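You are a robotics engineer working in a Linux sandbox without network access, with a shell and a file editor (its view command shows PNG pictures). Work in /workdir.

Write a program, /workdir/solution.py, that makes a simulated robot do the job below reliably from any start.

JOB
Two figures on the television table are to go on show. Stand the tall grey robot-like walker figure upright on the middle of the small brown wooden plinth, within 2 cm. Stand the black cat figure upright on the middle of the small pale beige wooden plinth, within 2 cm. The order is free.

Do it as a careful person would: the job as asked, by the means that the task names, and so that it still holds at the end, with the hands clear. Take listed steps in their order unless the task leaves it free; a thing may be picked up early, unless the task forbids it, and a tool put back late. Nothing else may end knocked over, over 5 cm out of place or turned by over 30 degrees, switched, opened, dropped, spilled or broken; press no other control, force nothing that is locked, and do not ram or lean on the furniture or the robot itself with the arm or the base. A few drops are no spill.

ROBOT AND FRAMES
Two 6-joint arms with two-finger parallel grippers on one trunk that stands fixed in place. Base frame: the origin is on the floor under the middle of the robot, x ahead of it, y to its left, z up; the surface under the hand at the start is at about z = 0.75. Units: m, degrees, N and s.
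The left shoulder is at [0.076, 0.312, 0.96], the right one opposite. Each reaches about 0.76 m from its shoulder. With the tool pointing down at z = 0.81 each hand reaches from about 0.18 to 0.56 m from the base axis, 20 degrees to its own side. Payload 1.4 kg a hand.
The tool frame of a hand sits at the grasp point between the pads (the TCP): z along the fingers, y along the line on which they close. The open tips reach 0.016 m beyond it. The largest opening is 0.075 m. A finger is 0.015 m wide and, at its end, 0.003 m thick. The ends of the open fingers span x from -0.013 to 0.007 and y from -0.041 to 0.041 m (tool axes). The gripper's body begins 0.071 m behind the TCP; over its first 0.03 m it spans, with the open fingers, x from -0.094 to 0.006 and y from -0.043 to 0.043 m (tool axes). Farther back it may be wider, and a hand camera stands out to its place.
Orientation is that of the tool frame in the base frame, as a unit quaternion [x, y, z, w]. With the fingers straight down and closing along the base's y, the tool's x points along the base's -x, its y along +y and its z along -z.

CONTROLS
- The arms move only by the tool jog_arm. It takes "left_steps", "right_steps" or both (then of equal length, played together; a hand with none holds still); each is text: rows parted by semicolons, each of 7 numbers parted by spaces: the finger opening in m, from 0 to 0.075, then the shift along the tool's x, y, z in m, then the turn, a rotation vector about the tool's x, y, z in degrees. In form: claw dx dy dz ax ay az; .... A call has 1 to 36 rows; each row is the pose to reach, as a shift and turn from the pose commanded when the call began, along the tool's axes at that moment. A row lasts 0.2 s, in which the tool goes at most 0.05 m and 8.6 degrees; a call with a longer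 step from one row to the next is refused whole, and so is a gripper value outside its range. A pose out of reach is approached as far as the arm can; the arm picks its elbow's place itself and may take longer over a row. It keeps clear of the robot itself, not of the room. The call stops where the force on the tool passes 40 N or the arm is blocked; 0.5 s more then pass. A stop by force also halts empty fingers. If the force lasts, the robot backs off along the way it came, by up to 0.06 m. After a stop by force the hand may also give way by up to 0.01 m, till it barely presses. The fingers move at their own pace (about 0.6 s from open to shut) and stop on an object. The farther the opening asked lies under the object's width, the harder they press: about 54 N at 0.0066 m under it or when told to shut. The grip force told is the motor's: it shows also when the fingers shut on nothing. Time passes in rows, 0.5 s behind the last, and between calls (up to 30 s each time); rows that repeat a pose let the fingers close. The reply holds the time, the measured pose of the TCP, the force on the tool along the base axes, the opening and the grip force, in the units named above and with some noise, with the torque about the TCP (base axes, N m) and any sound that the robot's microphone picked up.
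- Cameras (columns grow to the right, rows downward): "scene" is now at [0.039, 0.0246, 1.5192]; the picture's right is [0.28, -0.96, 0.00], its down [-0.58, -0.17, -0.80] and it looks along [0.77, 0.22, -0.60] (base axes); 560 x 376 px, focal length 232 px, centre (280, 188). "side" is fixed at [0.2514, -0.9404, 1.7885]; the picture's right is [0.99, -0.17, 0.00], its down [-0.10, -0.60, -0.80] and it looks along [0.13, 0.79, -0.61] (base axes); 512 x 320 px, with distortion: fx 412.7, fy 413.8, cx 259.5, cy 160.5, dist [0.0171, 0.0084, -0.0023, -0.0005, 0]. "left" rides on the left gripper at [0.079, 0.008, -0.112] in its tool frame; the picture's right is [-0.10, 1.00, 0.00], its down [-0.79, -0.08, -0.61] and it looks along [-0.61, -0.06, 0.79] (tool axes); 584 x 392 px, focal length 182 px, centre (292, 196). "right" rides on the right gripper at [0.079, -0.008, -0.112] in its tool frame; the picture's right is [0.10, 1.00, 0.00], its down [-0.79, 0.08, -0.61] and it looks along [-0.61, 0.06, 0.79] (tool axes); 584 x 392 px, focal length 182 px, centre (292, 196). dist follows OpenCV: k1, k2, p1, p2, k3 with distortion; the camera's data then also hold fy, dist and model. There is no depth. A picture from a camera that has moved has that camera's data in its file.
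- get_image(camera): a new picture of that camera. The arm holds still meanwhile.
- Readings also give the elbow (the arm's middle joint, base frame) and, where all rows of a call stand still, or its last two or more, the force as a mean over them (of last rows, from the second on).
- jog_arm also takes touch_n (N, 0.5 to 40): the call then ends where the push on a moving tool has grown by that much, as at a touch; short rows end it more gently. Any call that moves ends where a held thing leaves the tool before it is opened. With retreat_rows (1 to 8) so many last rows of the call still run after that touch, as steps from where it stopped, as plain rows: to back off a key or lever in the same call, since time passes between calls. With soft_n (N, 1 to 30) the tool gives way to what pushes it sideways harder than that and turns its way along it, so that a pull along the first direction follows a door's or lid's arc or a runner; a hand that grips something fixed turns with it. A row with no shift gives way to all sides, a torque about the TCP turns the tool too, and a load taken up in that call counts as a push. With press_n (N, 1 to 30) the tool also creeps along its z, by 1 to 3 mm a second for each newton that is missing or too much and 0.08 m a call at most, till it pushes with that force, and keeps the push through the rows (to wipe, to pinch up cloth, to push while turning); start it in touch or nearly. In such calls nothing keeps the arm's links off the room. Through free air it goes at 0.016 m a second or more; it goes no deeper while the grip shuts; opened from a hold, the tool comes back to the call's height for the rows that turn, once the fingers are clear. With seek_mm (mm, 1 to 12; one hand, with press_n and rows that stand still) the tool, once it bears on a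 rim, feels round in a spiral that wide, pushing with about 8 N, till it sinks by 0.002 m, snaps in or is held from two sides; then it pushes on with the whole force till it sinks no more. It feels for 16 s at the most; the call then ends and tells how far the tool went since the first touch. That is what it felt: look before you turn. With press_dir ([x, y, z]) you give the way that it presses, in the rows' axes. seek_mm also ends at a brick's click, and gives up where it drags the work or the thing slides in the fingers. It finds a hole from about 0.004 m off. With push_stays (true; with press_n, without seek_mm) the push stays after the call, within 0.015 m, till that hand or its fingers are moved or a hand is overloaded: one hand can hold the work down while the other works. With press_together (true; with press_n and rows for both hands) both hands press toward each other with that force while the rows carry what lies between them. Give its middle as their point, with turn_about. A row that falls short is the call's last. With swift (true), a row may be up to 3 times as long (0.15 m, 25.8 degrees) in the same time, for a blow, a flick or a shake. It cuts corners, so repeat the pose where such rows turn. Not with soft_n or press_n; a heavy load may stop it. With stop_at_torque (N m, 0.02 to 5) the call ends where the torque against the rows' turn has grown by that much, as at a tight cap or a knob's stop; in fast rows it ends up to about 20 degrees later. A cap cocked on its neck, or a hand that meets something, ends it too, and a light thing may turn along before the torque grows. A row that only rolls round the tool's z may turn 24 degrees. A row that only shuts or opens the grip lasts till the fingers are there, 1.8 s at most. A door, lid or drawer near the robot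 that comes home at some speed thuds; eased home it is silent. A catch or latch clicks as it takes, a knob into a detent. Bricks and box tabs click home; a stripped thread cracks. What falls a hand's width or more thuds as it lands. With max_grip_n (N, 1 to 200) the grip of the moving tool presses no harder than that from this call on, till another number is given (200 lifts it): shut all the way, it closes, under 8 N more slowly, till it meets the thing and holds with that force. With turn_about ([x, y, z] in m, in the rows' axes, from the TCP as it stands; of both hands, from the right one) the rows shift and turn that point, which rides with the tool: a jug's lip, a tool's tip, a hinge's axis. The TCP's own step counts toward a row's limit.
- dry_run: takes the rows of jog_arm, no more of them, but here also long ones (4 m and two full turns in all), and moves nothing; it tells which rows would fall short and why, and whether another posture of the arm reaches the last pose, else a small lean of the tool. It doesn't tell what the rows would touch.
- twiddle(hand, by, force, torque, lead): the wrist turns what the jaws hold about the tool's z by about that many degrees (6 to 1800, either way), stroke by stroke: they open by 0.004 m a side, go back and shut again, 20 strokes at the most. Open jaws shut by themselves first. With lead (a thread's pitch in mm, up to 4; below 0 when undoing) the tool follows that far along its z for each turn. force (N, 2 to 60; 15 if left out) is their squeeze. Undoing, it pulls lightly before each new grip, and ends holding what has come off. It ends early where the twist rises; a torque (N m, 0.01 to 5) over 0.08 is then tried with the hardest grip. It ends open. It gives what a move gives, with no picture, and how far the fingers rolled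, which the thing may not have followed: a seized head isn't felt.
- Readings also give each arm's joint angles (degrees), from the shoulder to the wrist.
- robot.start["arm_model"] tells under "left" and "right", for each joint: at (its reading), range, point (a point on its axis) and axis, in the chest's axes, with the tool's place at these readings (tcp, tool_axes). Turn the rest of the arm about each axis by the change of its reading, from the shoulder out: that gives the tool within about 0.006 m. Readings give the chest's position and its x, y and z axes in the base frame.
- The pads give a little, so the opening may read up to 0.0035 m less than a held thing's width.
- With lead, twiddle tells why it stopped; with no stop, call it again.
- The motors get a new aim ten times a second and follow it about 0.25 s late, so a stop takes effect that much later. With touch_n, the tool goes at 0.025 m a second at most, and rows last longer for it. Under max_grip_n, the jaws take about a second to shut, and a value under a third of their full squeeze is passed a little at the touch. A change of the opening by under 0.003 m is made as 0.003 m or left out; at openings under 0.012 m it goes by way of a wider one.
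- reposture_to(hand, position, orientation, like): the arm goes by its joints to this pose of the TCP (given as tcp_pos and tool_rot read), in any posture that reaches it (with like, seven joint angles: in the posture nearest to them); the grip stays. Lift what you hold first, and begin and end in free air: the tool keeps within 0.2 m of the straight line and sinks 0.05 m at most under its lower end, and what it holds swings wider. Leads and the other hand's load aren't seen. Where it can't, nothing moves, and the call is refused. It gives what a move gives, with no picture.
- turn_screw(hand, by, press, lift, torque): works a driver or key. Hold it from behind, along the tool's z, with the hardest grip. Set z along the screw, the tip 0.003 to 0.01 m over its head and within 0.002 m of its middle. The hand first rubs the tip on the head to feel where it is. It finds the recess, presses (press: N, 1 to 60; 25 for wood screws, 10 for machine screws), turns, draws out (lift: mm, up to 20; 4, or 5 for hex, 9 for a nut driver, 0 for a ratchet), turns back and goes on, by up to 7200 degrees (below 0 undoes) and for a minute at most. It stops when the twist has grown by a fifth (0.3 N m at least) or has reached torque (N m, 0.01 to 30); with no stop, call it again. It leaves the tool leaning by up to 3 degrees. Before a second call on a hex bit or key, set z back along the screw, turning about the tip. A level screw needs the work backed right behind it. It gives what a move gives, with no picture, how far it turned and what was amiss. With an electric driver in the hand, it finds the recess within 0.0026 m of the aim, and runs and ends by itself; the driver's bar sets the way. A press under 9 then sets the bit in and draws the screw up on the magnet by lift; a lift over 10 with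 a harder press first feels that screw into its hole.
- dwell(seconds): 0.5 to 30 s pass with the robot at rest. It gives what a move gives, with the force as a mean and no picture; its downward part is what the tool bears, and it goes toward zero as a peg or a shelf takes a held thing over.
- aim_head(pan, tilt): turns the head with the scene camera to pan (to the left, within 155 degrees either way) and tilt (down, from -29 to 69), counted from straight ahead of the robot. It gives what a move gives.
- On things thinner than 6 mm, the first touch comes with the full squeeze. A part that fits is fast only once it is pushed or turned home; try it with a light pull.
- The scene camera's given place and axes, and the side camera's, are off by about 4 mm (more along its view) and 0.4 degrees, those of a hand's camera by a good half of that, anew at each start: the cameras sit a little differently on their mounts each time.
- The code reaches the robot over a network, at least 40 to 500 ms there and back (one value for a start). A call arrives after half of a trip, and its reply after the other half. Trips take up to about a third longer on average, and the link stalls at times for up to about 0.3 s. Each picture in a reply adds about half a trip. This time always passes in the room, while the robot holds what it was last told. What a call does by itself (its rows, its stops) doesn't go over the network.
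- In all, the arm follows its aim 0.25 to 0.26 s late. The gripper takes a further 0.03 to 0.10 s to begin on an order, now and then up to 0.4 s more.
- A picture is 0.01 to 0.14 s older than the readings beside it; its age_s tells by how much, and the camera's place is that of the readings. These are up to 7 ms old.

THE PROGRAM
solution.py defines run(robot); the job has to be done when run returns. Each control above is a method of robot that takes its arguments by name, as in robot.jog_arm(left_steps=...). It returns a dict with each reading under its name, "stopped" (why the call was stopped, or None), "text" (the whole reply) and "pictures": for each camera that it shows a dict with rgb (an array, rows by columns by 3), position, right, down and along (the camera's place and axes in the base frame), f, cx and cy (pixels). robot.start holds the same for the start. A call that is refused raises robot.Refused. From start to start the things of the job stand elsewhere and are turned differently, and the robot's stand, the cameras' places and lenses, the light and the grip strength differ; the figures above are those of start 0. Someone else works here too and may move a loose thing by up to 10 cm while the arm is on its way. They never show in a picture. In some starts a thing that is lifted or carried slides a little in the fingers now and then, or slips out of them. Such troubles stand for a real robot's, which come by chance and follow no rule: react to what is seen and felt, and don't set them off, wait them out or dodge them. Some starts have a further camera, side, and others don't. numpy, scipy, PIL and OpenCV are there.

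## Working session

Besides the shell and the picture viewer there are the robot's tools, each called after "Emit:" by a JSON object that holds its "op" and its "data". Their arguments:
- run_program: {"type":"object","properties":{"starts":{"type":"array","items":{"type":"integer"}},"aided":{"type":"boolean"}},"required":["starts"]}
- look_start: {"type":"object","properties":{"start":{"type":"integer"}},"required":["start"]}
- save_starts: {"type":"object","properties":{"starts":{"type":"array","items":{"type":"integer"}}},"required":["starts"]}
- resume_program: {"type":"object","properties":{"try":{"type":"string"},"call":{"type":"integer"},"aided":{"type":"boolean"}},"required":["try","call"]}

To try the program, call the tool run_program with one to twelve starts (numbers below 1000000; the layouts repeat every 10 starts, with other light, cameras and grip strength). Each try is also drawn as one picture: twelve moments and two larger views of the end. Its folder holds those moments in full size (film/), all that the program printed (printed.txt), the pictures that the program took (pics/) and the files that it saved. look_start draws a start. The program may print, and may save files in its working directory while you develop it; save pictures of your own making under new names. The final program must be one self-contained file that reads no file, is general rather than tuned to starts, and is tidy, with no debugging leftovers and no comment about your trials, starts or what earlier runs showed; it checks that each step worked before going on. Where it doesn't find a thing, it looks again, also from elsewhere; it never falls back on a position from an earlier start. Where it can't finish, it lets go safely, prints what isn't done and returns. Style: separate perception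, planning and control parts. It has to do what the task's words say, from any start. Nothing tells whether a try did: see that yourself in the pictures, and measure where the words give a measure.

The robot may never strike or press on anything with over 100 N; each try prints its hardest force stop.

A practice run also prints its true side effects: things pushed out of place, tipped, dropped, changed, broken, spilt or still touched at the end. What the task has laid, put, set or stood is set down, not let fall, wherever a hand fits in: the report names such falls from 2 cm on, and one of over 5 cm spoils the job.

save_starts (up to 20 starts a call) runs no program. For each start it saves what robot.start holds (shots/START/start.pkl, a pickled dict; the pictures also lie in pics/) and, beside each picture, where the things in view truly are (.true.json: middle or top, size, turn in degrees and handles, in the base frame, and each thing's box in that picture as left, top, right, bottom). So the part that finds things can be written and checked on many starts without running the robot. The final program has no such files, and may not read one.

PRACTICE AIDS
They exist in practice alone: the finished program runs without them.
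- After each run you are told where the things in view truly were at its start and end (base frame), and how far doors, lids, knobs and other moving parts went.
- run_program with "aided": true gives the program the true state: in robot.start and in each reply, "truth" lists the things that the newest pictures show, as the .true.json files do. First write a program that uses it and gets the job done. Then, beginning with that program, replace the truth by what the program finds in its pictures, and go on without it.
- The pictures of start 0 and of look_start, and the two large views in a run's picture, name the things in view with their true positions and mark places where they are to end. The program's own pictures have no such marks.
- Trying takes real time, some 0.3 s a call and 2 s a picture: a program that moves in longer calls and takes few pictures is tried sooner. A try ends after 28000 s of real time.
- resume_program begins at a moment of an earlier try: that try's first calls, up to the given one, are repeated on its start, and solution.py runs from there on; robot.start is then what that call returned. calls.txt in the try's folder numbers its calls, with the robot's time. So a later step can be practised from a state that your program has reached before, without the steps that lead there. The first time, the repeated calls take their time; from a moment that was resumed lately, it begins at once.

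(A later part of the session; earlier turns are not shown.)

```bash
cd /workdir; cat src/d_perception.py
```

```text
# ======================================================================================
# Perception: evidence in a picture, and the poses of the things that explain it
# ======================================================================================

# Each colour: ranges of the green level, of log(red / green) and of log(green / blue).
COLOURS = {
    "black": ((14, 100), (-0.15, 0.15), (-0.15, 0.13)),
    "grey": ((85, 300), (-0.12, 0.10), (-0.12, 0.10)),
    "taupe": ((30, 170), (-0.05, 0.22), (-0.03, 0.22)),
    "white": ((90, 300), (-0.15, 0.20), (-0.15, 0.25)),
    "yellow": ((80, 300), (-0.20, 0.35), (0.30, 2.50)),
    "wood": ((42, 170), (0.20, 0.52), (0.18, 0.60)),
    "brown": ((32, 135), (0.21, 0.68), (0.13, 0.62)),
    "beige": ((80, 300), (-0.08, 0.32), (0.11, 0.75)),
}
SHADED_COLOURS = {**COLOURS, "grey": ((32, 300), (-0.12, 0.08), (-0.12, 0.08))}  # as seen from low down
SMALL_MARKS = ("yellow", "white")
DIRECTIONS = 12
LAYER = {colour: DIRECTIONS + k for k, colour in enumerate(COLOURS)}
GRAIN = DIRECTIONS + len(COLOURS)
BACKGROUND, HIDDEN = 254, 255

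Template = namedtuple("Template", "points layers weights shown")
Sighting = namedtuple("Sighting", "pose score shown")


def band(value, low, high, softness):
    return np.clip(np.minimum(value - low, high - value) / softness + 0.5, 0, 1)


def colour_layers(image, colours):
    """How well each pixel matches each colour, once the camera's cast is taken out."""
    logs = np.log(image + 8)
    level, warm, yellow = image[..., 1], logs[..., 0] - logs[..., 1], logs[..., 1] - logs[..., 2]
    neutral = (level > 35) & (level < 215) & (np.abs(warm) < 0.25) & (np.abs(yellow) < 0.2)
    if neutral.sum() > 500:
        warm = warm - np.percentile(warm[neutral], 20)
        yellow = yellow - np.percentile(yellow[neutral], 20)
    return [band(np.log(level + 1), np.log(levels[0]), np.log(levels[1]), 0.4)
            * band(warm, *warms, 0.12) * band(yellow, *yellows, 0.12)
            for levels, warms, yellows in colours.values()]


def edge_layers(image):
    """Contrast across each direction, and last the contrast across any."""
    scale = 8 * (cv2.GaussianBlur(image, (0, 0), 2.5) + 12)
    dx, dy = cv2.Sobel(image, -1, 1, 0) / scale, cv2.Sobel(image, -1, 0, 1) / scale
    xx, xy, yy = (dx * dx).mean(2), (dx * dy).mean(2), (dy * dy).mean(2)
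    strength = np.log1p(np.sqrt(xx + yy) / 0.03)
    cos, sin = (xx - yy) / (xx + yy + 1e-6), 2 * xy / (xx + yy + 1e-6)
    angles = np.linspace(0, 2 * np.pi, DIRECTIONS, endpoint=False)
    return [strength * np.maximum(0, cos * np.cos(a) + sin * np.sin(a)) for a in angles], strength


class View:
    """One picture with its camera. `screens` are convex point sets of the robot that hide things."""

    def __init__(self, picture, screens=(), colours=COLOURS):
        self.eye = np.array(picture["position"], float)
        self.axes = np.array([picture["right"], picture["down"], picture["along"]], float)
        self.focal, self.centre = picture["f"], np.array([picture["cx"], picture["cy"]]) - 0.5
        self.rows, self.columns = picture["rgb"].shape[:2]
        image = picture["rgb"].astype(np.float32)
        if "dist" in picture:
            lens, ideal = (np.array([[self.focal, 0, self.centre[0]], [0, fy, self.centre[1]], [0, 0, 1]])
                           for fy in (picture["fy"], self.focal))
            image = cv2.undistort(image, lens, np.array(picture["dist"]), None, ideal)
        image = cv2.GaussianBlur(image, (0, 0), 0.6)
        edges, grain = edge_layers(image)
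        self._layers = {0: np.array(edges + colour_layers(image, colours) + [grain], np.float32)}
        self.screened = np.zeros((2 * self.rows, 2 * self.columns), np.uint8)
        for points in screens:
            if ((points - self.eye) @ self.axes[2]).min() > 0.01:
                self._paint(self.screened, cv2.convexHull(self.pixels(points).astype(np.float32))[:, 0], 1)

    def pixels(self, points):
        local = (points - self.eye) @ self.axes.T
        return self.centre + self.focal * local[..., :2] / np.maximum(local[..., 2:], 0.01)

    def rays(self, pixels):
        """Directions through pixels, scaled to a depth of one."""
        return np.c_[(pixels - self.centre) / self.focal, np.ones(len(pixels))] @ self.axes

    def layers(self, blur):
        if blur not in self._layers:
            self._layers[blur] = np.array([cv2.GaussianBlur(layer, (0, 0), blur) for layer in self._layers[0]])
        return self._layers[blur]

    @staticmethod
    def _paint(labels, outline, label):
        cv2.fillConvexPoly(labels, np.round((2 * outline + 0.5) * 16).astype(np.int32), label, shift=4)

    def _label_at(self, labels, pixels):
        inside = ((pixels > 2) & (pixels < [self.columns - 3, self.rows - 3])).all(1)
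        column, row = np.round(2 * pixels * inside[:, None] + 0.5).astype(int).T
        return np.where(inside, labels[row, column], HIDDEN)

    def template(self, shape, pose, others=None, samples=150, screens=True):
        """Points of a thing at about this pose, each with the evidence that it should show."""
        drawn = []
        for thing, at in [(shape, pose)] + [item for item in (others or {}).items() if item[0] is not shape]:
            foot_seen_from_above = (self.eye - at[:3, 3]) @ at[:3, 2] > 0
            for k, part in enumerate(thing.parts):
                points = place(at, part.points)
                pixels = self.pixels(points)
                rim = cv2.convexHull(pixels.astype(np.float32), returnPoints=False)[:, 0]
                distance = np.linalg.norm(points.mean(0) - self.eye) + 0.04 * (k == 0 and foot_seen_from_above)
                if thing is shape or ((points - self.eye) @ self.axes[2]).min() > 0.01:
                    drawn.append((distance, k if thing is shape else HIDDEN, rim, pixels[rim]))
        labels = np.full(self.screened.shape, BACKGROUND, np.uint8)
        for _, label, _, outline in sorted(drawn, key=lambda item: -item[0]):
            self._paint(labels, outline, label)
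        if screens:
            labels[self.screened > 0] = HIDDEN

        whole = cv2.convexHull(self.pixels(place(pose, shape.hull)).astype(np.float32))[:, 0]
        low, high = np.maximum(whole.min(0), 0), np.minimum(whole.max(0), [self.columns, self.rows])
        if (high - low < 4).any():
            return None
        spacing = max(1.0, np.sqrt(np.prod(high - low) / (2 * samples)))
        to_own = np.linalg.inv(pose)
        depths = np.array([(place(pose, part.points.mean(0)) - self.eye) @ self.axes[2] for part in shape.parts])
        colours = np.array([LAYER[part.colour] for part in shape.parts])

        def lifted(pixels, depth):
            return place(to_own, self.eye + self.rays(pixels) * np.reshape(depth, (-1, 1)))

        edges, rings, rim_count = [], [], 0
        for _, k, rim, outline in (item for item in drawn if item[1] != HIDDEN):
            part, sides = shape.parts[k], np.roll(outline, -1, 0) - outline
            lengths = np.linalg.norm(sides, axis=1) + 1e-9
            way = np.arange(0, lengths.sum(), spacing)
            side = np.searchsorted(np.cumsum(lengths), way, "right")
            share = ((way - np.cumsum(lengths)[side]) / lengths[side] + 1)[:, None]
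            pixels = outline[side] + share * sides[side]
            start, end = rim[side], np.roll(rim, -1)[side]
            points = part.points[start] + share * (part.points[end] - part.points[start])
            normals = np.c_[sides[side, 1], -sides[side, 0]] / lengths[side, None]
            inner, outer = (self._label_at(labels, pixels + d * normals) for d in (-0.7, 1.2))
            exposed = part.exposed[start] & part.exposed[end]
            rim_count += (exposed & ((inner == k) | (inner == HIDDEN))).sum()
            kept = exposed & (inner == k) & (outer != HIDDEN)
            direction = np.round(np.arctan2(normals[:, 1], normals[:, 0]) / np.pi * DIRECTIONS) % DIRECTIONS
            crease = np.append(colours, -1)[np.minimum(outer, len(colours))] == colours[k]
            edges.append(np.c_[points, direction, np.where(crease, 0.35, 1.0)][kept])
            beyond = pixels + (1.5 + spacing / 2) * normals
            kept &= self._label_at(labels, beyond) == BACKGROUND
            depth = (place(pose, points[kept]) - self.eye) @ self.axes[2]
            rings.append(np.c_[lifted(beyond[kept], depth), np.tile([colours[k], 1.0], (kept.sum(), 1))])
        edges, rings = np.vstack(edges), np.vstack(rings)

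        grid = np.stack(np.meshgrid(*(np.arange(a, b, spacing) for a, b in zip(low, high))), -1).reshape(-1, 2)
        owner = self._label_at(labels, grid)
        grid, owner = grid[owner < BACKGROUND], owner[owner < BACKGROUND]
        if len(edges) < 15 or len(grid) < 15:
            return None
        mark = np.isin(colours[owner], [LAYER[colour] for colour in SMALL_MARKS])
        fill = np.c_[lifted(grid, depths[owner]), colours[owner], np.where(mark, 3.0, 1.0)]
        core = np.all([self._label_at(labels, grid + d) == owner for d in 2 * np.r_[np.eye(2), -np.eye(2)]], axis=0)
        smooth = np.c_[fill[core, :3], np.tile([GRAIN, 1.0], (core.sum(), 1))]

        groups = [(edges, 1.0), (fill, 1.0), (rings, -0.6), (smooth, -0.4)]
        rows = np.vstack([rows * [1, 1, 1, 1, weight / rows[:, 4].sum()] for rows, weight in groups if len(rows)])
        return Template(rows[:, :3], rows[:, 3], rows[:, 4], len(edges) / rim_count)

    def scores(self, template, positions, rotations, blur):
        """How well the picture bears out the template at each of many poses."""
        turned = np.swapaxes(self.axes @ rotations, -1, -2).astype(np.float32)
        origins = ((positions - self.eye) @ self.axes.T).astype(np.float32)
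        local = template.points.astype(np.float32) @ turned + origins[:, None]
        zoom = np.float32(self.focal) / np.maximum(local[..., 2], np.float32(0.01))
        columns = np.clip(local[..., 0] * zoom + np.float32(self.centre[0]), 0, self.columns - 1)
        rows = np.clip(local[..., 1] * zoom + np.float32(self.centre[1]), 0, self.rows - 1)
        rows += (template.layers * self.rows).astype(np.float32)
        values = cv2.remap(self.layers(blur).reshape(-1, self.columns), columns, rows, cv2.INTER_LINEAR)
        return values @ template.weights.astype(np.float32)


def fit(view, shape, guess, doubt, blurs, others=None, pivot=None, spin=20.0, draws=500):
    """The best pose near a guess, by the cross-entropy method, or None if nothing of it shows.

    `doubt` holds the standard deviations of a shift and of a turn about `pivot`, along and about
    the base axes; `spin` is that of a turn of the thing about its own axis.
    """
    pivot = guess[:3, 3] if pivot is None else pivot
    scale = np.r_[doubt, spin]

    def poses(steps):
        steps = steps * scale
        swing = Rotation.from_rotvec(steps[:, 3:6], degrees=True).as_matrix()
        own = Rotation.from_rotvec(steps[:, 6:] * UP, degrees=True).as_matrix()
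        return pivot + swing @ (guess[:3, 3] - pivot) + steps[:, :3], swing @ guess[:3, :3] @ own

    random = np.random.default_rng(0)
    mean, spread, pose = np.zeros(7), np.eye(7), guess
    for blur in blurs:
        template = view.template(shape, pose, others)
        if template is None:
            return None
        for _ in range(5):
            steps = random.multivariate_normal(mean, spread, draws)
            merit = view.scores(template, *poses(steps), blur) - 0.005 * (steps ** 2).sum(1)
            best = steps[np.argsort(-merit)[:draws // 12]]
            mean, spread = best.mean(0), 1.3 * np.cov(best.T) + 0.1 * spread
        spread = 2 * spread + 0.003 * np.eye(7)
        pose = frame(*(item[0] for item in poses(mean[None])))
    return rate(view, shape, pose, others)


def rate(view, shape, pose, others=None):
    """The sighting of a thing at exactly this pose."""
    template = view.template(shape, pose, others)
    if template is None:
        return None
    filling = template._replace(weights=np.maximum(template.weights, 0) * (template.layers >= DIRECTIONS))
    score, colour = (view.scores(t, pose[None, :3, 3], pose[:3, :3], 0)[0] for t in (template, filling))
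    return Sighting(pose, float(score * min(1, 0.3 + 1.5 * colour)), template.shown)


def find_close_up(view, figure, guesses, pivot, shift, swing):
    """The pose of a figure in a hand's picture, or None. It has to fit the better the farther it is from
    the guesses, of which the first is the likeliest."""
    head = [0, 0, 0.8 * figure.height]

    def merit(seen):
        if seen is None:
            return -np.inf
        return seen.score - min(8 * np.linalg.norm(place(seen.pose, head) - place(guess, head)) + 0.08 * (k > 0)
                                for k, guess in enumerate(guesses))

    def best_from(starts):
        return max((fit(view, figure, start, np.repeat([shift, swing], 3), (4, 2, 1, 0), pivot=pivot, spin=8)
                    for start in starts), key=merit)

    offsets = [k * 0.012 * view.axes[0] for k in range(-2, 3)] + [0.015 * UP, -0.015 * UP]
    seen = best_from([shifted(guesses[0], offset) for offset in offsets] + guesses[1:])
    if seen:
        seen = max(seen, best_from(seen.pose @ frame([0, 0, 0], turn("z", yaw)) for yaw in (0, 12, -12)), key=merit)
    return seen.pose if merit(seen) > 0.8 * figure.least_score else None


def reconciled(pose, close_up, point):
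    """A figure's pose as the head's camera last saw it, drawn along if the hand has found it elsewhere."""
    offset = (place(close_up, point) - place(pose, point)) * [1, 1, 0]
    return shifted(pose, offset * (1 - 0.015 / max(np.linalg.norm(offset), 0.015)))


def find_in_fingers(view, figure, pose, tool):
    """The pose of a held figure: the expected one, unless it has clearly slid. None if it doesn't show."""
    still = fit(view, figure, pose, [0.0007] * 3 + [0.4] * 3, (0,), pivot=tool[:3, 3], spin=1)
    score = still.score if still else 0
    if score > figure.least_score + 0.1:
        return pose
    swings = [tool @ frame([0, 0, 0], turn(axis, angle)) @ np.linalg.inv(tool)
              for axis, angle in (("y", 0), ("y", 14), ("y", -14), ("z", 12), ("z", -12))]
    guesses = [pose] + [swing @ shifted(pose, -drop * UP) for drop in (0.02, 0.038) for swing in swings]
    slid = find_close_up(view, figure, guesses, tool[:3, 3], 0.003, 2)
    if slid is None:
        return pose if score > 0.8 * figure.least_score else None
    return slid if rate(view, figure, slid).score > score + 0.6 else pose


def search(view, shape, area, height, others=None, candidates=4):
    """Sightings, best first, of a thing standing at `height` within area = (x0, x1, y0, y1)."""
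    lines = [np.arange(low, high, 0.006) for low, high in (area[:2], area[2:])]
    peaks = []
    for xs, ys in itertools.product(*(np.array_split(values, len(values) // 44 + 1) for values in lines)):
        positions = np.stack(np.meshgrid(xs, ys, [height]), -1).reshape(-1, 3)
        for yaw in np.arange(0, shape.symmetry, 30):
            template = view.template(shape, frame(positions.mean(0), turn("z", yaw)), samples=60, screens=False)
            if template is not None:
                scores = view.scores(template, positions, turn("z", yaw), 1)
                peaks += [(scores[k], yaw, positions[k]) for k in np.argsort(-scores)[:40]]
    spots, tried = [], []
    for _, yaw, position in sorted(peaks, key=lambda peak: -peak[0]):
        near = [other for other, spot in tried if np.linalg.norm(spot - position) < 0.03]
        if not near and len(spots) < candidates:
            spots.append(position)
        elif not (np.linalg.norm(spots[0] - position) < 0.02 and len(near) < 3
                  and all(45 < (yaw - other) % 360 < shape.symmetry - 45 for other in near)):
            continue
        tried.append((yaw, position))
    found = [fit(view, shape, frame(position, turn("z", yaw)), [0.01, 0.01, 0, 0, 0, 0], (1, 0), others, draws=200)
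             for yaw, position in tried]
    return sorted((seen for seen in found if seen), key=lambda seen: -seen.score)


def around(pose, distance):
    x, y = pose[:2, 3]
    return x - distance, x + distance, y - distance, y + distance


def find(view, shape, area, others):
    """The sighting of a thing that stands free on the table within the area, or None."""
    for seen in search(view, shape, area, TABLE_Z, others):
        free = all(apart(seen.pose, pose) > max(0.04, 0.7 * thing.radius) or pose[2, 3] > TABLE_Z + 0.015
                   for thing, pose in others.items())
        if seen.score > shape.least_score and seen.shown > 0.3 and free:
            return seen
    return None


def find_again(view, shape, pose, others):
    """The pose of a thing that stood at `pose`: that one while it is hidden, None if it is gone."""
    there = rate(view, shape, pose, others)
    quality, shown = (there.score / shape.least_score, there.shown) if there else (0, 0)
    if quality > 1.2 and shown > 0.5:
        return pose
    found = find(view, shape, around(pose, 0.12), others)
    if found:
        sure = found.shown > 0.8 or apart(found.pose, pose) > (0.025 if quality > 0.6 else 0.01)
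        return found.pose if sure else pose
    return None if shown > 0.3 and quality < 0.4 * shown else pose


def find_carried(view, figure, pose, others, widely):
    """The sighting of a carried figure, at the height where it is expected, or None if it doesn't show."""
    offsets = (-0.016, 0, 0.016) if widely else (0,)
    found = [fit(view, figure, shifted(pose, [x, y, 0]), [0.005, 0.005, 0, 1.5, 1.5, 0], (1, 0), others, spin=5)
             for x, y in itertools.product(offsets, offsets)]
    found = [seen for seen in found if seen and seen.score > 0.7 * figure.least_score and seen.shown > 0.12]
    return max(found, key=lambda seen: seen.score - 15 * apart(seen.pose, pose), default=None)


def trust(shape, seen):
    """How far to go by a sighting, from 0 to 1: the more of the thing shows and the better it fits, the farther."""
    return np.clip(4 * seen.shown * seen.score / shape.least_score - 0.45, 0.1, 1)


def find_leaning(view, figure, plinth, others):
    """The pose of a figure that leans with its foot on the edge of this plinth, if it does."""
    standing = search(view, figure, around(plinth, 0.12), TABLE_Z, others, candidates=1)
    if not standing:
        return None
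    half = np.array([0, 0, figure.height / 2])
    middle = place(standing[0].pose, half) + 0.008 * UP
    away = turn("z", heading(middle - plinth[:3, 3]))
    rotations = [away @ turn("y", 22) @ turn("z", yaw) for yaw in range(0, 360, 40)]
    found = [fit(view, figure, frame(middle - rotation @ half, rotation), [0.01, 0.01, 0.001, 6, 6, 0], (2, 1, 0),
                 others, pivot=middle, draws=300) for rotation in rotations]
    seen = max((seen for seen in found if seen), key=lambda seen: seen.score, default=None)
    if seen and seen.score > max(figure.least_score, standing[0].score) + 0.15 and lean(seen.pose) > 12:
        return seen.pose
    return None


def find_on_plinth(view, figure, things):
    """The pose of a figure that stands on its plinth, if it does, given where the things were."""
    plinth = things[PLINTH_OF[figure]]
    expected = figure in things and apart(things[figure], plinth) < 0.03
    for seen in search(view, figure, around(plinth, 0.03), PLINTH_TOP, without(things, figure), candidates=1):
        if seen.score > (0.7 if expected else 1) * figure.least_score and apart(seen.pose, plinth) < 0.03:
            return seen.pose
    return None
```

```bash
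cd /workdir; cat src/e_planning.py src/f_control.py
```

```text
# ======================================================================================
# Planning: which figure first, with which hand, and by which way
# ======================================================================================

CARRY_HEIGHT = 0.026        # of a carried figure's foot over the table
HOVER = 0.018               # and over a plinth
EDGE_ZONE = 0.085           # nearer than this to a plinth's middle, a foot may be over its edge
STANDOFF = 0.11             # from where the hand starts towards a figure
ROOMY, TIGHT = 0.04, 0.006  # clearances that cost nothing, and that rule a way out

Grip = namedtuple("Grip", "cost figure hand handle pose")
Carry = namedtuple("Carry", "cost stops")


def park_joints(hand):
    return inverse(hand, frame([0.27, 0.44 * SIDE[hand], 1.22], tool_rotation(34 * SIDE[hand], 35)))


def peering_joints(hand):
    """With these the hand's camera looks down on the table from its side."""
    return inverse(hand, frame([0.29, 0.2 * SIDE[hand], 1.19], tool_rotation(-24 * SIDE[hand], 46)))


def backed_off(pose, back, up=0.0):
    """The tool's pose drawn back level, and raised."""
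    return shifted(pose, up * UP - back * turn("z", heading(pose[:3, 2]))[:, 0])


def approach(pose, back):
    """The tool on its way to a gripping pose: it comes along its fingers, and from a little above."""
    return backed_off(pose, back, 0.007 + back * max(0, -pose[2, 2]))


def gripping_pose(handle, pose, rotation):
    return frame(place(pose, handle.point) - rotation @ handle.seat, rotation)


def clearance(spheres, things):
    gaps = [(shape.distance(place(np.linalg.inv(pose), spheres[:, :3])) - spheres[:, 3]).min()
            for shape, pose in things.items()]
    return min(gaps, default=np.inf)


def tightness(gap):
    return np.inf if gap < TIGHT else 10 * max(0, 1 - gap / ROOMY) ** 2


def posture_cost(hand, joints, things):
    """Grows as the arm gets near a thing or the table, or is nearly stretched."""
    if joints is None:
        return np.inf
    spheres = arm_spheres(hand, joints)
    gap = min(clearance(spheres, things), 2 * ((spheres[:, 2] - spheres[:, 3]).min() - TABLE_Z - 0.018))
    return tightness(gap) + 3 * max(0, 1 - (joints[2] - LOWEST[2]) / 40) ** 2


def way_cost(hand, poses, things):
    worst = 0
    for pose in poses:
        worst = max(worst, posture_cost(hand, inverse(hand, pose), things))
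        if worst == np.inf:
            break
    return worst


def swing_cost(hand, start, end, things):
    return max(posture_cost(hand, joints, things) for joints in np.linspace(start, end, 9))


def hidden(eye, point, spheres):
    """Whether any of the spheres lies on the line from the eye to the point."""
    sight = point - eye
    along = np.clip((spheres[:, :3] - eye) @ sight / (sight @ sight), 0, 1)
    return (np.linalg.norm(eye + along[:, None] * sight - spheres[:, :3], axis=1) < spheres[:, 3] + 0.01).any()


def plan_entry(hand, standoff, things):
    """The cost of the best way between the parked arm and a pose, and the waypoint that it passes."""
    best = np.inf, None
    for back, up in ((0.03, 0.07), (0.05, 0.12), (0, 0.12), (0.09, 0.16), (0.06, 0.03)):
        entry = backed_off(standoff, back, up)
        cost = way_cost(hand, line(standoff, entry, 0.03), things)
        if cost < best[0]:
            cost = max(cost, swing_cost(hand, park_joints(hand), inverse(hand, entry), things))
            best = min(best, (cost, entry), key=lambda item: item[0])
        if best[0] < 0.1:
            break
    return best


def plan_exit(hand, pose, things):
    """Poses by which the open hand leaves a figure, up to one from which it can swing to its park."""
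    near = [shape for shape, at in things.items() if apart(at, pose) < 0.06]
    ways = [backed_off(pose, back, up) for back, up in ((0.08, 0.03), (0.06, 0.06), (0.02, 0.09), (0, 0.05))]
    ways = [way for way in ways if inverse(hand, way) is not None]
    if not ways:
        return []
    clear = min(ways, key=lambda way: round(min(way_cost(hand, line(pose, way, 0.03), without(things, *near)), 99)))
    entry = plan_entry(hand, clear, things)[1]
    return [clear] if entry is None else [clear, entry]


def within_reach(hand, goal):
    """A gripping pose, drawn back towards the finger tips if the arm would be stretched."""
    for back in (0, 0.003, 0.006, 0.009, 0.012):
        joints = inverse(hand, backed_off(goal, back))
        if joints is not None and joints[2] > LOWEST[2] + 17:
            break
    return backed_off(goal, back)


def aligned_grip(grip, seen):
    """The planned grip, set square to the figure as the hand sees it, as far as the arm's reach allows."""
    for share in (1, 0.5, 0):
        rotation = between(np.eye(4), frame(UP, levelling(seen).T), share)[:3, :3] @ grip.pose[:3, :3]
        goal = gripping_pose(grip.handle, seen, rotation)
        if posture_cost(grip.hand, inverse(grip.hand, goal), {}) < 1:
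            break
    return within_reach(grip.hand, goal)


def nearest_plinth(pose, things):
    return min((apart(pose, things[plinth]) for plinth in PLINTH_OF.values() if plinth in things), default=1.0)


def carried(pose, things):
    """A figure upright at this place, low over the table but clear of the plinths."""
    height = np.interp(nearest_plinth(pose, things), [0.09, 0.14], [PLINTH_HEIGHT + HOVER, CARRY_HEIGHT])
    return upright(pose, TABLE_Z + height)


def lifted(hand, pose, things):
    """Where a figure is after the lift, which also draws it in a little."""
    return carried(shifted(pose, 0.015 * turn("z", heading(shoulder(hand) - pose[:3, 3]))[:, 0]), things)


def snag_cost(figure, hold):
    """Grows as a part that sticks out gets into the way of the closing fingers."""
    x, _, z = place(hold, figure.snags).T
    return np.clip(np.minimum(0.013 - x, 0.022 - z) / 0.01, 0, 1).sum()


def plan_grips(figure, things, failed):
    """The ways to take a standing figure, best first. Those like a failed one come later."""
    pose, rest, grips = things[figure], without(things, figure), []
    for hand, offset, (rank, handle) in itertools.product(SIDE, (0, 12, -12, 24, -24, 38, -38),
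                                                          enumerate(figure.handles)):
        rotation = tool_rotation(heading(pose[:3, 3] - shoulder(hand)) + offset, handle.pitch)
        grip = gripping_pose(handle, pose, rotation)
        way = [lifted(hand, pose, things) @ np.linalg.inv(pose) @ grip, grip]
        way += line(approach(grip, 0), approach(grip, STANDOFF), 0.04)
        cost = way_cost(hand, way, rest) + snag_cost(figure, np.linalg.inv(grip) @ pose)
        cost += abs(offset) / 40 + 0.15 * rank
        cost += sum(other.figure is figure and other.pose[:3, 2] @ grip[:3, 2] > 0.99 for other in failed)
        if cost < np.inf:
            grips.append(Grip(cost, figure, hand, handle, grip))
    return sorted(grips, key=lambda grip: grip.cost)


def leg_cost(figure, hand, hold, start, end, things):
    """Cost of carrying a figure straight between two poses; `hold` is its pose in the tool's frame."""
    poses, tool = [carried(pose, things) for pose in line(start, end, 0.025)], np.linalg.inv(hold)
    things = without(things, figure, PLINTH_OF[figure])
    gap = clearance(np.vstack([moved_spheres(pose, figure.spheres) for pose in poses]), things)
    gap = max(gap, TIGHT) if gap > clearance(moved_spheres(start, figure.spheres), things) - 0.001 else gap
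    cost = tightness(gap)
    return cost if cost == np.inf else max(cost, way_cost(hand, [pose @ tool for pose in poses], things))


def stages(start, via, end):
    """Where to pause and look: often, but never with the foot over the plinth's edge, where it couldn't stand."""
    corners = [start, via] if apart(via, end) > EDGE_ZONE else [start]
    distance = apart(corners[-1], end)
    if distance > EDGE_ZONE + 0.015:
        corners.append(between(end, corners[-1], EDGE_ZONE / distance))
    return [pose for a, b in zip(corners, corners[1:]) for pose in line(a, b, 0.058)] + [end]


def plan_carry(figure, hand, hold, start, things, eye):
    """The best poses for a lifted figure to pass, the last one over its plinth, or None."""
    plinth = things[PLINTH_OF[figure]][:3, 3]
    rest, tool = without(things, figure, PLINTH_OF[figure]), np.linalg.inv(hold)
    radial = heading(plinth - shoulder(hand)) - heading((start @ tool)[:3, 2])
    ends = []
    for offset in (0, 15, -15, 30, -30, 45, -45):
        end = carried(frame(plinth, turn("z", radial + offset) @ start[:3, :3]), things)
        down = shifted(end, -HOVER * UP) @ tool
        cost = way_cost(hand, [end @ tool, down] + line(down, backed_off(down, 0.08, 0.04), 0.03), rest)
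        if cost < np.inf:
            spheres = arm_spheres(hand, inverse(hand, down))
            rim = plinth + [[-0.035, 0, 0.03], [-0.01, 0.03, 0.03], [-0.01, -0.03, 0.03]]
            cost += 0.7 * sum(hidden(eye, point, spheres) for point in rim)
            ends.append((cost + abs(offset) / 60, end))
    best = Carry(np.inf, None)
    for end_cost, end in sorted(ends, key=lambda item: item[0])[:3]:
        across = turn("z", heading(end[:3, 3] - start[:3, 3]))[:, 1]
        for aside, share in [(0, 0.5)] + list(itertools.product((0.04, -0.04, 0.08, -0.08, 0.13, -0.13),
                                                                (0.5, 0.2, 0.8))):
            cost = end_cost + 8 * abs(aside)
            via = shifted(between(start, end, share), aside * across)
            if cost < best.cost and (aside == 0 or apart(via, end) > EDGE_ZONE):
                cost += max(leg_cost(figure, hand, hold, *leg, things) for leg in ((start, via), (via, end)))
                best = min(best, Carry(cost, stages(start, via, end)), key=lambda carry: carry.cost)
    return best if best.stops else None


def plan_move(figure, things, eye, failed):
    """The best grip for taking a figure to its plinth, with the cost of the whole move, or None."""
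    best, tried = None, dict.fromkeys(SIDE, 0)
    for grip in plan_grips(figure, things, failed):
        if tried[grip.hand] == 4 or (best and grip.cost > best.cost):
            continue
        cost = grip.cost + plan_entry(grip.hand, approach(grip.pose, STANDOFF), things)[0]
        if cost == np.inf:
            continue
        tried[grip.hand] += 1
        hold = np.linalg.inv(grip.pose) @ things[figure]
        carry = plan_carry(figure, grip.hand, hold, lifted(grip.hand, things[figure], things), things, eye)
        if carry and (not best or cost + carry.cost < best.cost):
            best = grip._replace(cost=cost + carry.cost)
    return best


def on_plinth(figure, things):
    """The pose in which a figure is to end."""
    return shifted(things[PLINTH_OF[figure]], PLINTH_HEIGHT * UP)


def plan_next(figures, things, eye, failed):
    """The grip to begin with, such that the figure still to come can be moved as well."""
    options = []
    for figure in figures:
        first = plan_move(figure, things, eye, failed)
        if first:
            later = [plan_move(other, {**things, figure: on_plinth(figure, things)}, eye, failed)
                     for other in figures if other is not figure]
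            options.append((first.cost + sum(move.cost if move else 100 for move in later), first))
    return min(options, key=lambda option: option[0])[1] if options else None


# ======================================================================================
# Control: the link to the robot, and arms that close the loop round their soft joints
# ======================================================================================

DEAD_BAND = np.array([0.2, 0.45, 0.3, 0.35, 0.3, 0.22])  # by which each joint trails its command
GIVE = np.array([0.77, 0.35, 4.4])  # of shoulder, elbow and wrist, in degrees for each newton metre
MOST_LAG = 0.055                    # an arm that creeps along farther behind its command counts as blocked
MOST_ROWS = 36


class Setback(Exception):
    """A step did not work out."""


class Stopped(Setback):
    """The robot ended a move early."""


class Link:
    """The robot and its latest readings."""

    def __init__(self, robot):
        self.robot, self.readings = robot, dict(robot.start)

    def call(self, control, **arguments):
        try:
            reply = getattr(self.robot, control)(**arguments)
        except self.robot.Refused as refusal:
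            raise Setback(f"{control} was refused: {refusal}") from None
        self.readings.update(reply)
        return reply

    def picture(self, camera):
        return self.call("get_image", camera=camera)["pictures"][camera]


class Arm:
    """One arm. Rows count from the commanded pose, so that is kept track of, as the joints' `aim`."""

    def __init__(self, link, hand):
        self.link, self.hand, self.opening, self.load = link, hand, OPEN, 0
        self.aim, self.slack = self.joints, np.zeros(6)

    def _read(self, name):
        return self.link.readings[f"{self.hand}_{name}"]

    @property
    def pose(self):
        return frame(self._read("tcp_pos"), Rotation.from_quat(self._read("tool_rot")).as_matrix())

    @property
    def joints(self):
        solved = inverse(self.hand, self.pose)
        return np.delete(self._read("joint angles"), 2) if solved is None else solved

    @property
    def gap(self):
        return self._read("finger_gap")

    @property
    def holding(self):
        return self.opening + 0.0015 < self.gap < OPEN - 0.01

    @property
    def parked(self):
        return np.abs(self.joints - park_joints(self.hand)).max() < 5

    def _droop(self, joints):
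        """By how much each joint gives way under the load."""
        pose, points = linkage(self.hand, joints)
        levers = (pose[:3, 3] - points[:3]) @ turn("z", -SIDE[self.hand] * joints[0])[:, 0]
        return self.load * np.r_[0, GIVE * levers, 0, 0]

    def _send(self, aims):
        """Command these joint angles one after the other, in rows that are short enough."""
        aims = np.vstack([np.linspace(a, b, len(line(forward(self.hand, a), forward(self.hand, b), 0.035)) + 1)[1:]
                          for a, b in zip([self.aim, *aims], aims)])
        for first in range(0, len(aims), MOST_ROWS):
            batch, origin = aims[first:first + MOST_ROWS], np.linalg.inv(forward(self.hand, self.aim))
            steps = [origin @ forward(self.hand, aim) for aim in batch]
            rows = [[self.opening, *step[:3, 3], *rotation_vector(step[:3, :3])] for step in steps]
            text = ";".join(" ".join(f"{value:.5f}" for value in row) for row in rows)
            reply = self.link.call("jog_arm", **{f"{self.hand}_steps": text})
            self.aim = batch[-1]
            if reply["stopped"] or any("out of reach" in key for key in reply):
                self.aim, self.slack, self.load = self.joints, np.zeros(6), 0
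                raise Stopped(f"the {self.hand} arm didn't get through: {reply['stopped'] or 'out of reach'}")

    def _follow(self, path):
        """Pass these joint angles, with each joint commanded ahead by as much as it trails."""
        last = self.joints
        rest, aims = self.aim - last + self._droop(last) - self.slack, []
        for joints in path:
            moving = np.abs(joints - last) > 0.08
            self.slack = np.where(moving, np.sign(joints - last) * DEAD_BAND, self.slack)
            last = np.where(moving, joints, last)
            aims.append(np.clip(joints + rest - self._droop(joints) + self.slack, LOWEST - 0.7, HIGHEST + 0.7))
        self._send(aims)

    def _straight(self, goal, step):
        path = [inverse(self.hand, pose) for pose in line(self.pose, goal, step)]
        if any(joints is None for joints in path):
            raise Setback(f"the {self.hand} arm can't reach there")
        self._follow(path)

    def swing(self, goal):
        """Go through free air, with all joints turning evenly."""
        poses = [forward(self.hand, joints) for joints in np.linspace(self.joints, goal, 30)]
        count = max(len(line(a, b, 0.001)) for a, b in zip(poses, poses[1:]))
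        self._follow(np.linspace(self.joints, goal, count + 1)[1:])

    def go(self, goal, within=0.002, step=0.012, leg=0.06):
        """Go straight to a pose, in legs between which the sag is made up for, and settle there."""
        for waypoint in line(self.pose, goal, leg):
            self._straight(waypoint, step)
        for _ in range(4):
            here = self.pose[:3, 3]
            error, lag = goal[:3, 3] - here, forward(self.hand, self.aim)[:3, 3] - here
            if np.linalg.norm(error) < within or np.linalg.norm(lag + error) > MOST_LAG:
                break
            self._straight(goal, step)
            propped_up = error[2] < -0.01 and self.pose[2, 3] > here[2] - 0.002
            if propped_up:
                break

    def bear(self, weight):
        """Take up a weight or hand it over, without moving."""
        if weight != self.load:
            before, self.load = self._droop(self.joints), weight
            self._send(np.linspace(self.aim, self.aim + before - self._droop(self.joints), 4)[1:])

    def lower(self, least, most):
        """Go down till what is held stands on something. Tells whether it does."""
        start, behind = self.pose, 0
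        if least > 0.003:
            self._straight(shifted(start, -least * UP), 0.005)
        while start[2, 3] - self.pose[2, 3] < most:
            height = self.pose[2, 3]
            self._straight(frame([*start[:2, 3], height - 0.003], start[:3, :3]), 0.01)
            behind = max(0, behind + 0.002 - (height - self.pose[2, 3]))
            if behind > 0.0045:
                return True
        return False

    def set_fingers(self, opening):
        self.opening = opening
        self._send([self.aim] * 3)

    def release(self):
        """Open the fingers, with a slight pull upward lest the hand sink once nothing props it up."""
        pose, self.opening, self.load = self.pose, OPEN, 0
        self.bear(1.2)
        self.load = 0
        if self.pose[2, 3] < pose[2, 3]:
            self.go(shifted(pose, 0.005 * UP), within=0.004)

    def park(self):
        """Swing aside, and there let the commanded pose be known exactly again."""
        if self.pose[2, 3] < TABLE_Z:
            x, y = self.pose[:2, 3]
            self.go(frame([x - 0.03, y, TABLE_Z + 0.065], turn("y", -10) @ self.pose[:3, :3]), 0.02, 0.03)
        joints = park_joints(self.hand)
        self.swing(joints)
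        pose = forward(self.hand, joints)
        self.link.call("reposture_to", hand=self.hand, position=pose[:3, 3].tolist(),
                       orientation=Rotation.from_matrix(pose[:3, :3]).as_quat().tolist(),
                       like=np.insert(joints, 2, 0).tolist())
        self.aim, self.slack = joints, np.zeros(6)
```

```bash
cd /workdir; cat src/g_task.py; cat dev/S.py
```

```text
# ======================================================================================
# The task
# ======================================================================================

WORK_AREA, NEAR_AREA = (0.3, 0.82, -0.4, 0.55), (0.3, 0.68, -0.4, 0.55)
LOOSE_THINGS = {CAT: WORK_AREA, WALKER: WORK_AREA, BEIGE_PLINTH: NEAR_AREA, BROWN_PLINTH: NEAR_AREA}
OBSTACLES = {LOUDSPEAKER: (0.55, 0.95, -0.45, 0.45), CARD: WORK_AREA}
HEAD_POSES = ({"pan": 8, "tilt": 45}, {"pan": -20, "tilt": 36}, {"pan": 32, "tilt": 52})
MOVED = 0.012        # a shift that calls for a new plan
WELL_PLACED = 0.012  # from the middle of the plinth
ROUNDS = 24


def stands_on_plinth(figure, things):
    plinth = PLINTH_OF[figure]
    return (figure in things and plinth in things and apart(things[figure], things[plinth]) < 0.03
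            and abs(things[figure][2, 3] - PLINTH_TOP) < 0.001)


def unfinished(things):
    return [figure for figure, plinth in PLINTH_OF.items()
            if not (stands_on_plinth(figure, things) and apart(things[figure], things[plinth]) < WELL_PLACED)]


class Lookout:
    """Keeps track of where the things are."""

    def __init__(self, link, arms):
        self.link, self.arms, self.things, self.eye = link, arms, {}, None

    def view(self, camera="scene"):
        if camera in self.arms:
            arm = self.arms[camera]
            return View(self.link.picture(camera), finger_screens(arm.pose, arm.gap), SHADED_COLOURS)
        screens = [points for arm in self.arms.values() for points in arm_screens(arm.hand, arm.joints)]
        return View(self.link.picture(camera), screens)

    def missing(self):
        return [shape for shape in LOOSE_THINGS if shape not in self.things]

    def survey(self):
        """Find everything anew, with the arms parked. What doesn't show is looked for from elsewhere."""
        before, self.things = self.things, {}
        for head_pose in HEAD_POSES:
            self.link.call("aim_head", **head_pose)
            view = self.view()
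            self.eye = view.eye
            self.recognise(view, before)
            if not self.missing():
                break
        if head_pose is not HEAD_POSES[0]:
            self.link.call("aim_head", **HEAD_POSES[0])
        if self.missing():
            self.look_from_elsewhere(before)
        self.things = {**without(before, *LOOSE_THINGS), **self.things}

    def recognise(self, view, before):
        """Add what this view shows. A plinth under its figure is taken to be where it was."""
        for figure, plinth in PLINTH_OF.items():
            if plinth in before and plinth not in self.things and figure not in self.things:
                pose = find_on_plinth(view, figure, before)
                if pose is not None:
                    self.things.update({figure: pose, plinth: before[plinth]})
        for shape, area in without({**LOOSE_THINGS, **OBSTACLES}, *self.things).items():
            seen = find(view, shape, area, self.things)
            if seen:
                self.things[shape] = seen.pose
        for figure, plinth in itertools.product(PLINTH_OF, PLINTH_OF.values()):
            under, standing = {**before, **self.things}.get(plinth), self.things.get(figure)
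            if under is not None and (standing is None or 0.03 < apart(standing, under) < EDGE_ZONE + 0.01):
                pose = find_leaning(view, figure, under, without(self.things, figure))
                if pose is not None:
                    self.things.update({figure: pose, plinth: under})

    def look_from_elsewhere(self, before):
        """Let the other cameras tell where to look closer with the head's, which is the most exact."""
        scene = self.view()
        for camera in ["side"] * ("side" in self.link.robot.start["pictures"]) + list(self.arms):
            view = self.view(camera) if camera == "side" else self.peer(self.arms[camera])
            for shape in self.missing():
                hint = find(view, shape, LOOSE_THINGS[shape], self.things)
                if hint:
                    seen = fit(scene, shape, hint.pose, [0.02, 0.02, 0, 0, 0, 0], (2, 1, 0), self.things)
                    self.things[shape] = (seen if seen and seen.score > 0.6 * shape.least_score else hint).pose
            if not self.missing():
                return

    def peer(self, arm):
        """A view of the table from a raised hand."""
        arm.swing(peering_joints(arm.hand))
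        view = self.view(arm.hand)
        arm.park()
        return view

    def check(self, view, shapes, needed):
        """Look again at these things. Tells whether any was moved. One that is gone is forgotten."""
        moved = False
        for shape in shapes:
            pose = find_again(view, shape, self.things[shape], without(self.things, shape))
            if pose is None:
                del self.things[shape]
            else:
                moved |= apart(pose, self.things[shape]) > MOVED
                self.things[shape] = pose
        for shape in needed:
            if shape not in self.things:
                raise Setback(f"the {shape.name} is no longer where it was")
        return moved

    def loose(self):
        """The things that stand free on the table."""
        covered = [PLINTH_OF[figure] for figure in PLINTH_OF if stands_on_plinth(figure, self.things)]
        return [shape for shape in LOOSE_THINGS if shape in self.things and shape not in covered
                and self.things[shape][2, 3] < TABLE_Z + 0.005]

    def from_hand(self, arm, figure, guess, shift, swing):
        """Where the hand's camera sees a figure, by the arm's own reckoning."""
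        pose = find_close_up(self.view(arm.hand), figure, [guess], arm.pose[:3, 3], shift, swing)
        if pose is None:
            raise Setback(f"the {arm.hand} hand doesn't see the {figure.name}")
        return pose


class Transfer:
    """One figure's way from the table to its plinth."""

    def __init__(self, lookout, grip):
        self.lookout, self.grip, self.arm = lookout, grip, lookout.arms[grip.hand]
        self.figure, self.plinth = grip.figure, PLINTH_OF[grip.figure]
        self.hold = None    # the figure's true pose, from the tool's as it is read
        self.grasp = None   # its pose in the tool's frame, as the hand's camera sees it
        self.refuge = None  # the last place on its way where it could stand
        self.aloft = False
        self.sighted = False  # by the head's camera, since it was gripped

    @property
    def pose(self):
        return self.arm.pose @ self.hold

    def believe(self, position):
        self.hold = np.linalg.inv(self.arm.pose) @ frame(position, self.pose[:3, :3])

    def run(self):
        self.take()
        self.lift()
        for _ in range(3):
            self.carry()
            if self.set_down():
                self.let_go()
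                return
        raise Setback(f"the {self.plinth.name} keeps being moved")

    def take(self):
        """Come up to the figure in stages, steering by the hand's camera, and grip it."""
        arm, figure, lookout, grip = self.arm, self.figure, self.lookout, self.grip
        standoff = approach(grip.pose, STANDOFF)
        arm.swing(inverse(arm.hand, plan_entry(arm.hand, standoff, lookout.things)[1]))
        self.expect_no_change()
        arm.go(standoff, within=0.005, step=0.02)
        seen = lookout.things[figure]
        for back, shift, swing in ((0.055, 0.01, 4), (0, 0.005, 2)):
            self.expect_no_change()
            seen = lookout.from_hand(arm, figure, seen, shift, swing)
            arm.go(approach(aligned_grip(grip, seen), back))
        for tries_left in (2, 1, 0):
            seen = self.close_on(seen)
            self.grasp = np.linalg.inv(arm.pose) @ seen
            too_high = (place(self.grasp, grip.handle.point) - grip.handle.seat)[0] > 0.0035
            if not (too_high and tries_left):
                break
            arm.set_fingers(OPEN)
        self.hold = np.linalg.inv(arm.pose) @ reconciled(lookout.things[figure], seen, grip.handle.point)

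    def close_on(self, seen):
        """Steer the open fingers to the figure's handle and shut them. Gives its pose as the hand then sees it."""
        arm, handle = self.arm, self.grip.handle
        for _ in range(3):
            seen = self.lookout.from_hand(arm, self.figure, seen, 0.004, 1.5)
            goal = within_reach(arm.hand, gripping_pose(handle, seen, arm.pose[:3, :3]))
            error = goal[:3, 3] - arm.pose[:3, 3]
            if np.linalg.norm(error) < 0.004 and error[2] > -0.002:
                break
            arm.go(goal)
        arm.set_fingers(handle.squeeze)
        self.feel()
        return self.lookout.from_hand(arm, self.figure, seen, 0.003, 1.5)

    def expect_no_change(self):
        if self.lookout.check(self.lookout.view(), self.lookout.loose(), (self.figure, self.plinth)):
            raise Setback("something was moved")

    def feel(self):
        if not self.arm.holding:
            raise Setback(f"the fingers don't hold the {self.figure.name}")

    def look_at_grasp(self):
        """See whether the figure has slid in the fingers. If so it needs a new grip, unless it is nearly home."""
        arm, figure = self.arm, self.figure
        expected = arm.pose @ self.grasp
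        seen = find_in_fingers(self.lookout.view(arm.hand), figure, expected, arm.pose)
        if seen is None:
            self.believe([*self.pose[:2, 3], TABLE_Z])
            raise Setback(f"the {figure.name} doesn't show in the fingers")
        if seen is not expected:
            grasp = np.linalg.inv(arm.pose) @ seen
            self.hold, self.grasp = self.hold @ np.linalg.inv(self.grasp) @ grasp, grasp
            if nearest_plinth(self.pose, self.lookout.things) > 0.04:
                raise Setback(f"the {figure.name} has slid in the fingers")

    def look(self):
        """See how the figure sits in the hand and where it is. Tells whether another thing was moved."""
        figure, lookout = self.figure, self.lookout
        if nearest_plinth(self.pose, lookout.things) > EDGE_ZONE + 0.01:
            self.refuge = carried(self.pose, lookout.things)
        self.look_at_grasp()
        view = lookout.view()
        seen = find_carried(view, figure, self.pose, lookout.things, widely=not self.sighted)
        if seen is not None:
            self.believe(between(self.pose, seen.pose, trust(figure, seen) if self.sighted else 1)[:3, 3])
            self.sighted = True
        lookout.things[figure] = self.pose
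        return lookout.check(view, [shape for shape in lookout.loose() if shape is not figure], (self.plinth,))

    def take_weight(self, aloft):
        self.aloft = aloft
        self.arm.bear(self.figure.weight if aloft else 0)

    def bring(self, goal, within, step):
        """Move the figure to a pose. A stop lets it sag; if it is still in the hand, take it up and go on."""
        self.take_weight(True)
        try:
            self.arm.go(goal @ np.linalg.inv(self.hold), within, step, leg=0.12)
        except Stopped:
            self.feel()
            self.look_at_grasp()
            self.take_weight(True)
            self.arm.go(goal @ np.linalg.inv(self.hold), 2 * within, step, leg=0.12)
        self.feel()

    def lift(self):
        self.refuge = carried(self.pose, self.lookout.things)
        self.bring(lifted(self.arm.hand, self.pose, self.lookout.things), 0.008, 0.008)
        self.look()

    def carry(self):
        """Go to over the plinth, looking after each stage and planning anew if anything was moved."""
        stops, things = [], self.lookout.things
        for _ in range(20):
            if not stops:
                start = carried(self.pose, things)
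                plan = plan_carry(self.figure, self.arm.hand, self.hold, start, things, self.lookout.eye)
                if plan is None:
                    raise Setback(f"there is no way to the {self.plinth.name}")
                stops = plan.stops
            self.bring(carried(stops.pop(0), things), 0.006, 0.014)
            if self.look():
                stops = []
            elif not stops:
                return
        raise Setback(f"the {self.figure.name} doesn't get to its plinth")

    def set_down(self):
        """Centre the figure over the plinth and lower it till it stands. False if the plinth was moved."""
        things = self.lookout.things
        if not self.sighted:
            raise Setback(f"the arm hides the {self.figure.name}")
        for _ in range(4):
            if self.pose[2, 3] < PLINTH_TOP + 0.005:
                self.bring(upright(self.pose, PLINTH_TOP + 0.012), 0.003, 0.006)
            if apart(self.pose, things[self.plinth]) > 0.003:
                centred = frame(things[self.plinth][:3, 3], self.pose[:3, :3])
                self.bring(upright(centred, PLINTH_TOP + 0.012), 0.002, 0.006)
                if self.look():
                    return False
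            height = self.pose[2, 3] - PLINTH_TOP
            if self.arm.lower(height - 0.006, height + 0.018):
                self.take_weight(False)
                self.feel()
                self.believe([*self.pose[:2, 3], PLINTH_TOP])
                self.look()
                if apart(self.pose, things[self.plinth]) < 0.007 and lean(self.pose) < 6:
                    return True
        raise Setback(f"the {self.figure.name} doesn't come to stand on its plinth")

    def let_go(self):
        self.lookout.things[self.figure] = upright(self.pose, PLINTH_TOP)
        self.arm.release()

    def abandon(self):
        """Stand a lifted figure where it is safe, and open the fingers without sweeping a lost one aside."""
        arm = self.arm
        if self.aloft and arm.holding:
            if apart(self.pose, self.refuge) > 0.03:
                for spot in (self.pose, self.refuge):
                    attempt(self.bring, upright(spot, PLINTH_TOP + HOVER), 0.006, 0.01)
            attempt(arm.lower, self.pose[2, 3] - TABLE_Z - 0.012, 0.08) or attempt(arm.lower, 0, 0.04)
            attempt(self.take_weight, False)
        elif self.aloft:
            attempt(self.take_weight, False)
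            attempt(arm.go, backed_off(arm.pose, 0.01, 0.03), 0.01)
        if arm.opening < OPEN:
            attempt(arm.release)


def attempt(step, *arguments):
    """Take a step that may fail. Tells whether it got through."""
    try:
        step(*arguments)
    except Setback as setback:
        print(f"Setback: {setback}.")
        return False
    return True


def withdraw(arm, things):
    """Draw the open hand away from whatever is between its fingers, and park it."""
    if not arm.parked:
        for pose in plan_exit(arm.hand, arm.pose, things):
            arm.go(pose, within=0.01, step=0.02)
        arm.park()


def run(robot):
    link = Link(robot)
    arms = {hand: Arm(link, hand) for hand in SIDE}
    lookout, failed = Lookout(link, arms), []
    for arm in arms.values():
        attempt(arm.park) or attempt(arm.park)
    attempt(lookout.survey)
    for _ in range(ROUNDS):
        figures = [figure for figure in unfinished(lookout.things)
                   if figure in lookout.things and PLINTH_OF[figure] in lookout.things]
        grip = plan_next(figures, lookout.things, lookout.eye, failed)
        if grip is None:
            break
        transfer = Transfer(lookout, grip)
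        if not attempt(transfer.run):
            transfer.abandon()
            failed += [grip] * (not transfer.sighted)
        attempt(withdraw, transfer.arm, lookout.things) or attempt(withdraw, transfer.arm, lookout.things)
        attempt(lookout.survey)
    for figure in unfinished(lookout.things):
        print(f"Not done: the {figure.name} isn't seen on the middle of the {PLINTH_OF[figure].name}.")


import os,glob
os.environ['OMP_NUM_THREADS']=os.environ['OPENBLAS_NUM_THREADS']='1'
exec(compile(''.join(open(f).read() for f in sorted(glob.glob('/workdir/src/*.py'))),'/workdir/solution.py','exec'))
import pickle,json,time,sys
cv2.setNumThreads(1)
from u import tile,save,gam,load
def tpose(t):
    if 'figure' in t['name']:
        R=turn('z',t['yaw']-90);off=[0,-.0025,0] if 'cat' in t['name'] else [0,0,0]
        return frame(np.array(t['centre'])+R@off-[0,0,t['size'][2]/2],R)
    return frame(np.array(t['centre'])-[0,0,t['size'][2]/2],turn('z',t['yaw']))
def truth(T):
    W={};pl=sorted([t for t in T if t['name']=='plinth'],key=lambda t:t['centre'][1])
    if len(pl)==2: W[BEIGE_PLINTH],W[BROWN_PLINTH]=tpose(pl[0]),tpose(pl[1])
    for t in T:
        if t['name']=='cat figure':W[CAT]=tpose(t)
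        if t['name']=='walker figure' and t['size'][2]<.2:W[WALKER]=tpose(t)
    return W
def shot(i):
    d=f'/workdir/shots/{i}';return pickle.load(open(d+'/start.pkl','rb')),truth(json.load(open(d+'/pics/000_scene.true.json'))['things'])
SHOTS=sorted(int(os.path.basename(d)) for d in glob.glob('/workdir/shots/*'))
def overlay(pic,items,K=3,pad=10,view=None,crop=True):
    v=view or View(pic);im=cv2.resize(gam(pic['rgb'],.7),None,fx=K,fy=K,interpolation=cv2.INTER_CUBIC);U=[]
    for sh,po in items:
        t=v.template(sh,po,samples=1000)
        U.append(v.pixels(place(po,sh.hull)))
        if t is None: continue
        for u in ((v.pixels(place(po,t.points[t.layers<12]))+.5)*K).astype(int): im[u[1],u[0]]=(0,255,0)
    if crop:
        U=np.vstack(U);lo=np.maximum((U.min(0)-pad)*K,0).astype(int);hi=((U.max(0)+pad)*K).astype(int);im=im[lo[1]:hi[1],lo[0]:hi[0]]
    return np.ascontiguousarray(im[::-1,::-1] if pic['down'][2]>0 else im)
SHAPES={s.name:s for s in list(globals().values()) if isinstance(s,Shape)}
def rlog(run):
    d=f'/workdir/runs/{run}';return {e['n']:e for e in pickle.load(open(d+'/log.pkl','rb'))}
def st_pose(e,h): return frame(e['state'][h+'_tcp_pos'],Rotation.from_quat(e['state'][h+'_tool_rot']).as_matrix())
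def st_joints(e,h):
    q=inverse(h,st_pose(e,h));return np.delete(e['state'][h+'_joint angles'],2) if q is None else q
def eview(e):
    c=e['args']['camera'];p=e['reply']['pictures'][c]
    sc=finger_screens(st_pose(e,c),e['state'][c+'_finger_gap']) if c in SIDE else [x for h in SIDE for x in arm_screens(h,st_joints(e,h))]
    return p,View(p,sc)
def show(e,K=2,box=None,scr=True,items=None):
    p,v=eview(e)
    items=items if items is not None else [(SHAPES[n],s[0]) for n,g,s,o in e['notes'] if s]
    im=overlay(dict(p,down=[0,0,-1]),items,K,view=v,crop=False)
    if scr:
        m=cv2.resize(v.screened,(im.shape[1],im.shape[0]),interpolation=cv2.INTER_NEAREST)
        im[cv2.morphologyEx(m,cv2.MORPH_GRADIENT,np.ones((2,2)))>0]=(255,0,255)
    if box: im=im[box[1]*K:box[3]*K,box[0]*K:box[2]*K]
    im=np.ascontiguousarray(im[::-1,::-1] if p['down'][2]>0 else im)
    cv2.putText(im,str(e['n']),(5,18),0,.6,(255,255,0),2);return im
def jl(L,a,b,h):
    np.set_printoptions(precision=1,suppress=True,linewidth=200)
    for n in range(a,b+1):
        e=L[n]
        if e['control']!='jog_arm': continue
        rows=e['args'].get(h+'_steps','').split(';');last=np.array(rows[-1].split(),float)
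        R=st_pose(L[n-1],h)[:3,:3];s=e['state']
        t=[(x['name'][:3],x['centre'],x['tilt']) for x in e['reply'].get('truth',[]) if 'figure' in x['name'] and x['size'][2]<.2 and np.hypot(*(np.array(x['centre'])-s[h+'_tcp_pos'])[:2])<.12]
        print(n,'t',s['time_s'],len(rows),'cmd',R@last[1:4]*1000,'at',np.array(s[h+'_tcp_pos'])*1000,st_joints(e,h)[1:4],'F',s[h+'_ft_force'],'gap',s[h+'_finger_gap'],t,(e['reply']['stopped'] or '')[:40])
```

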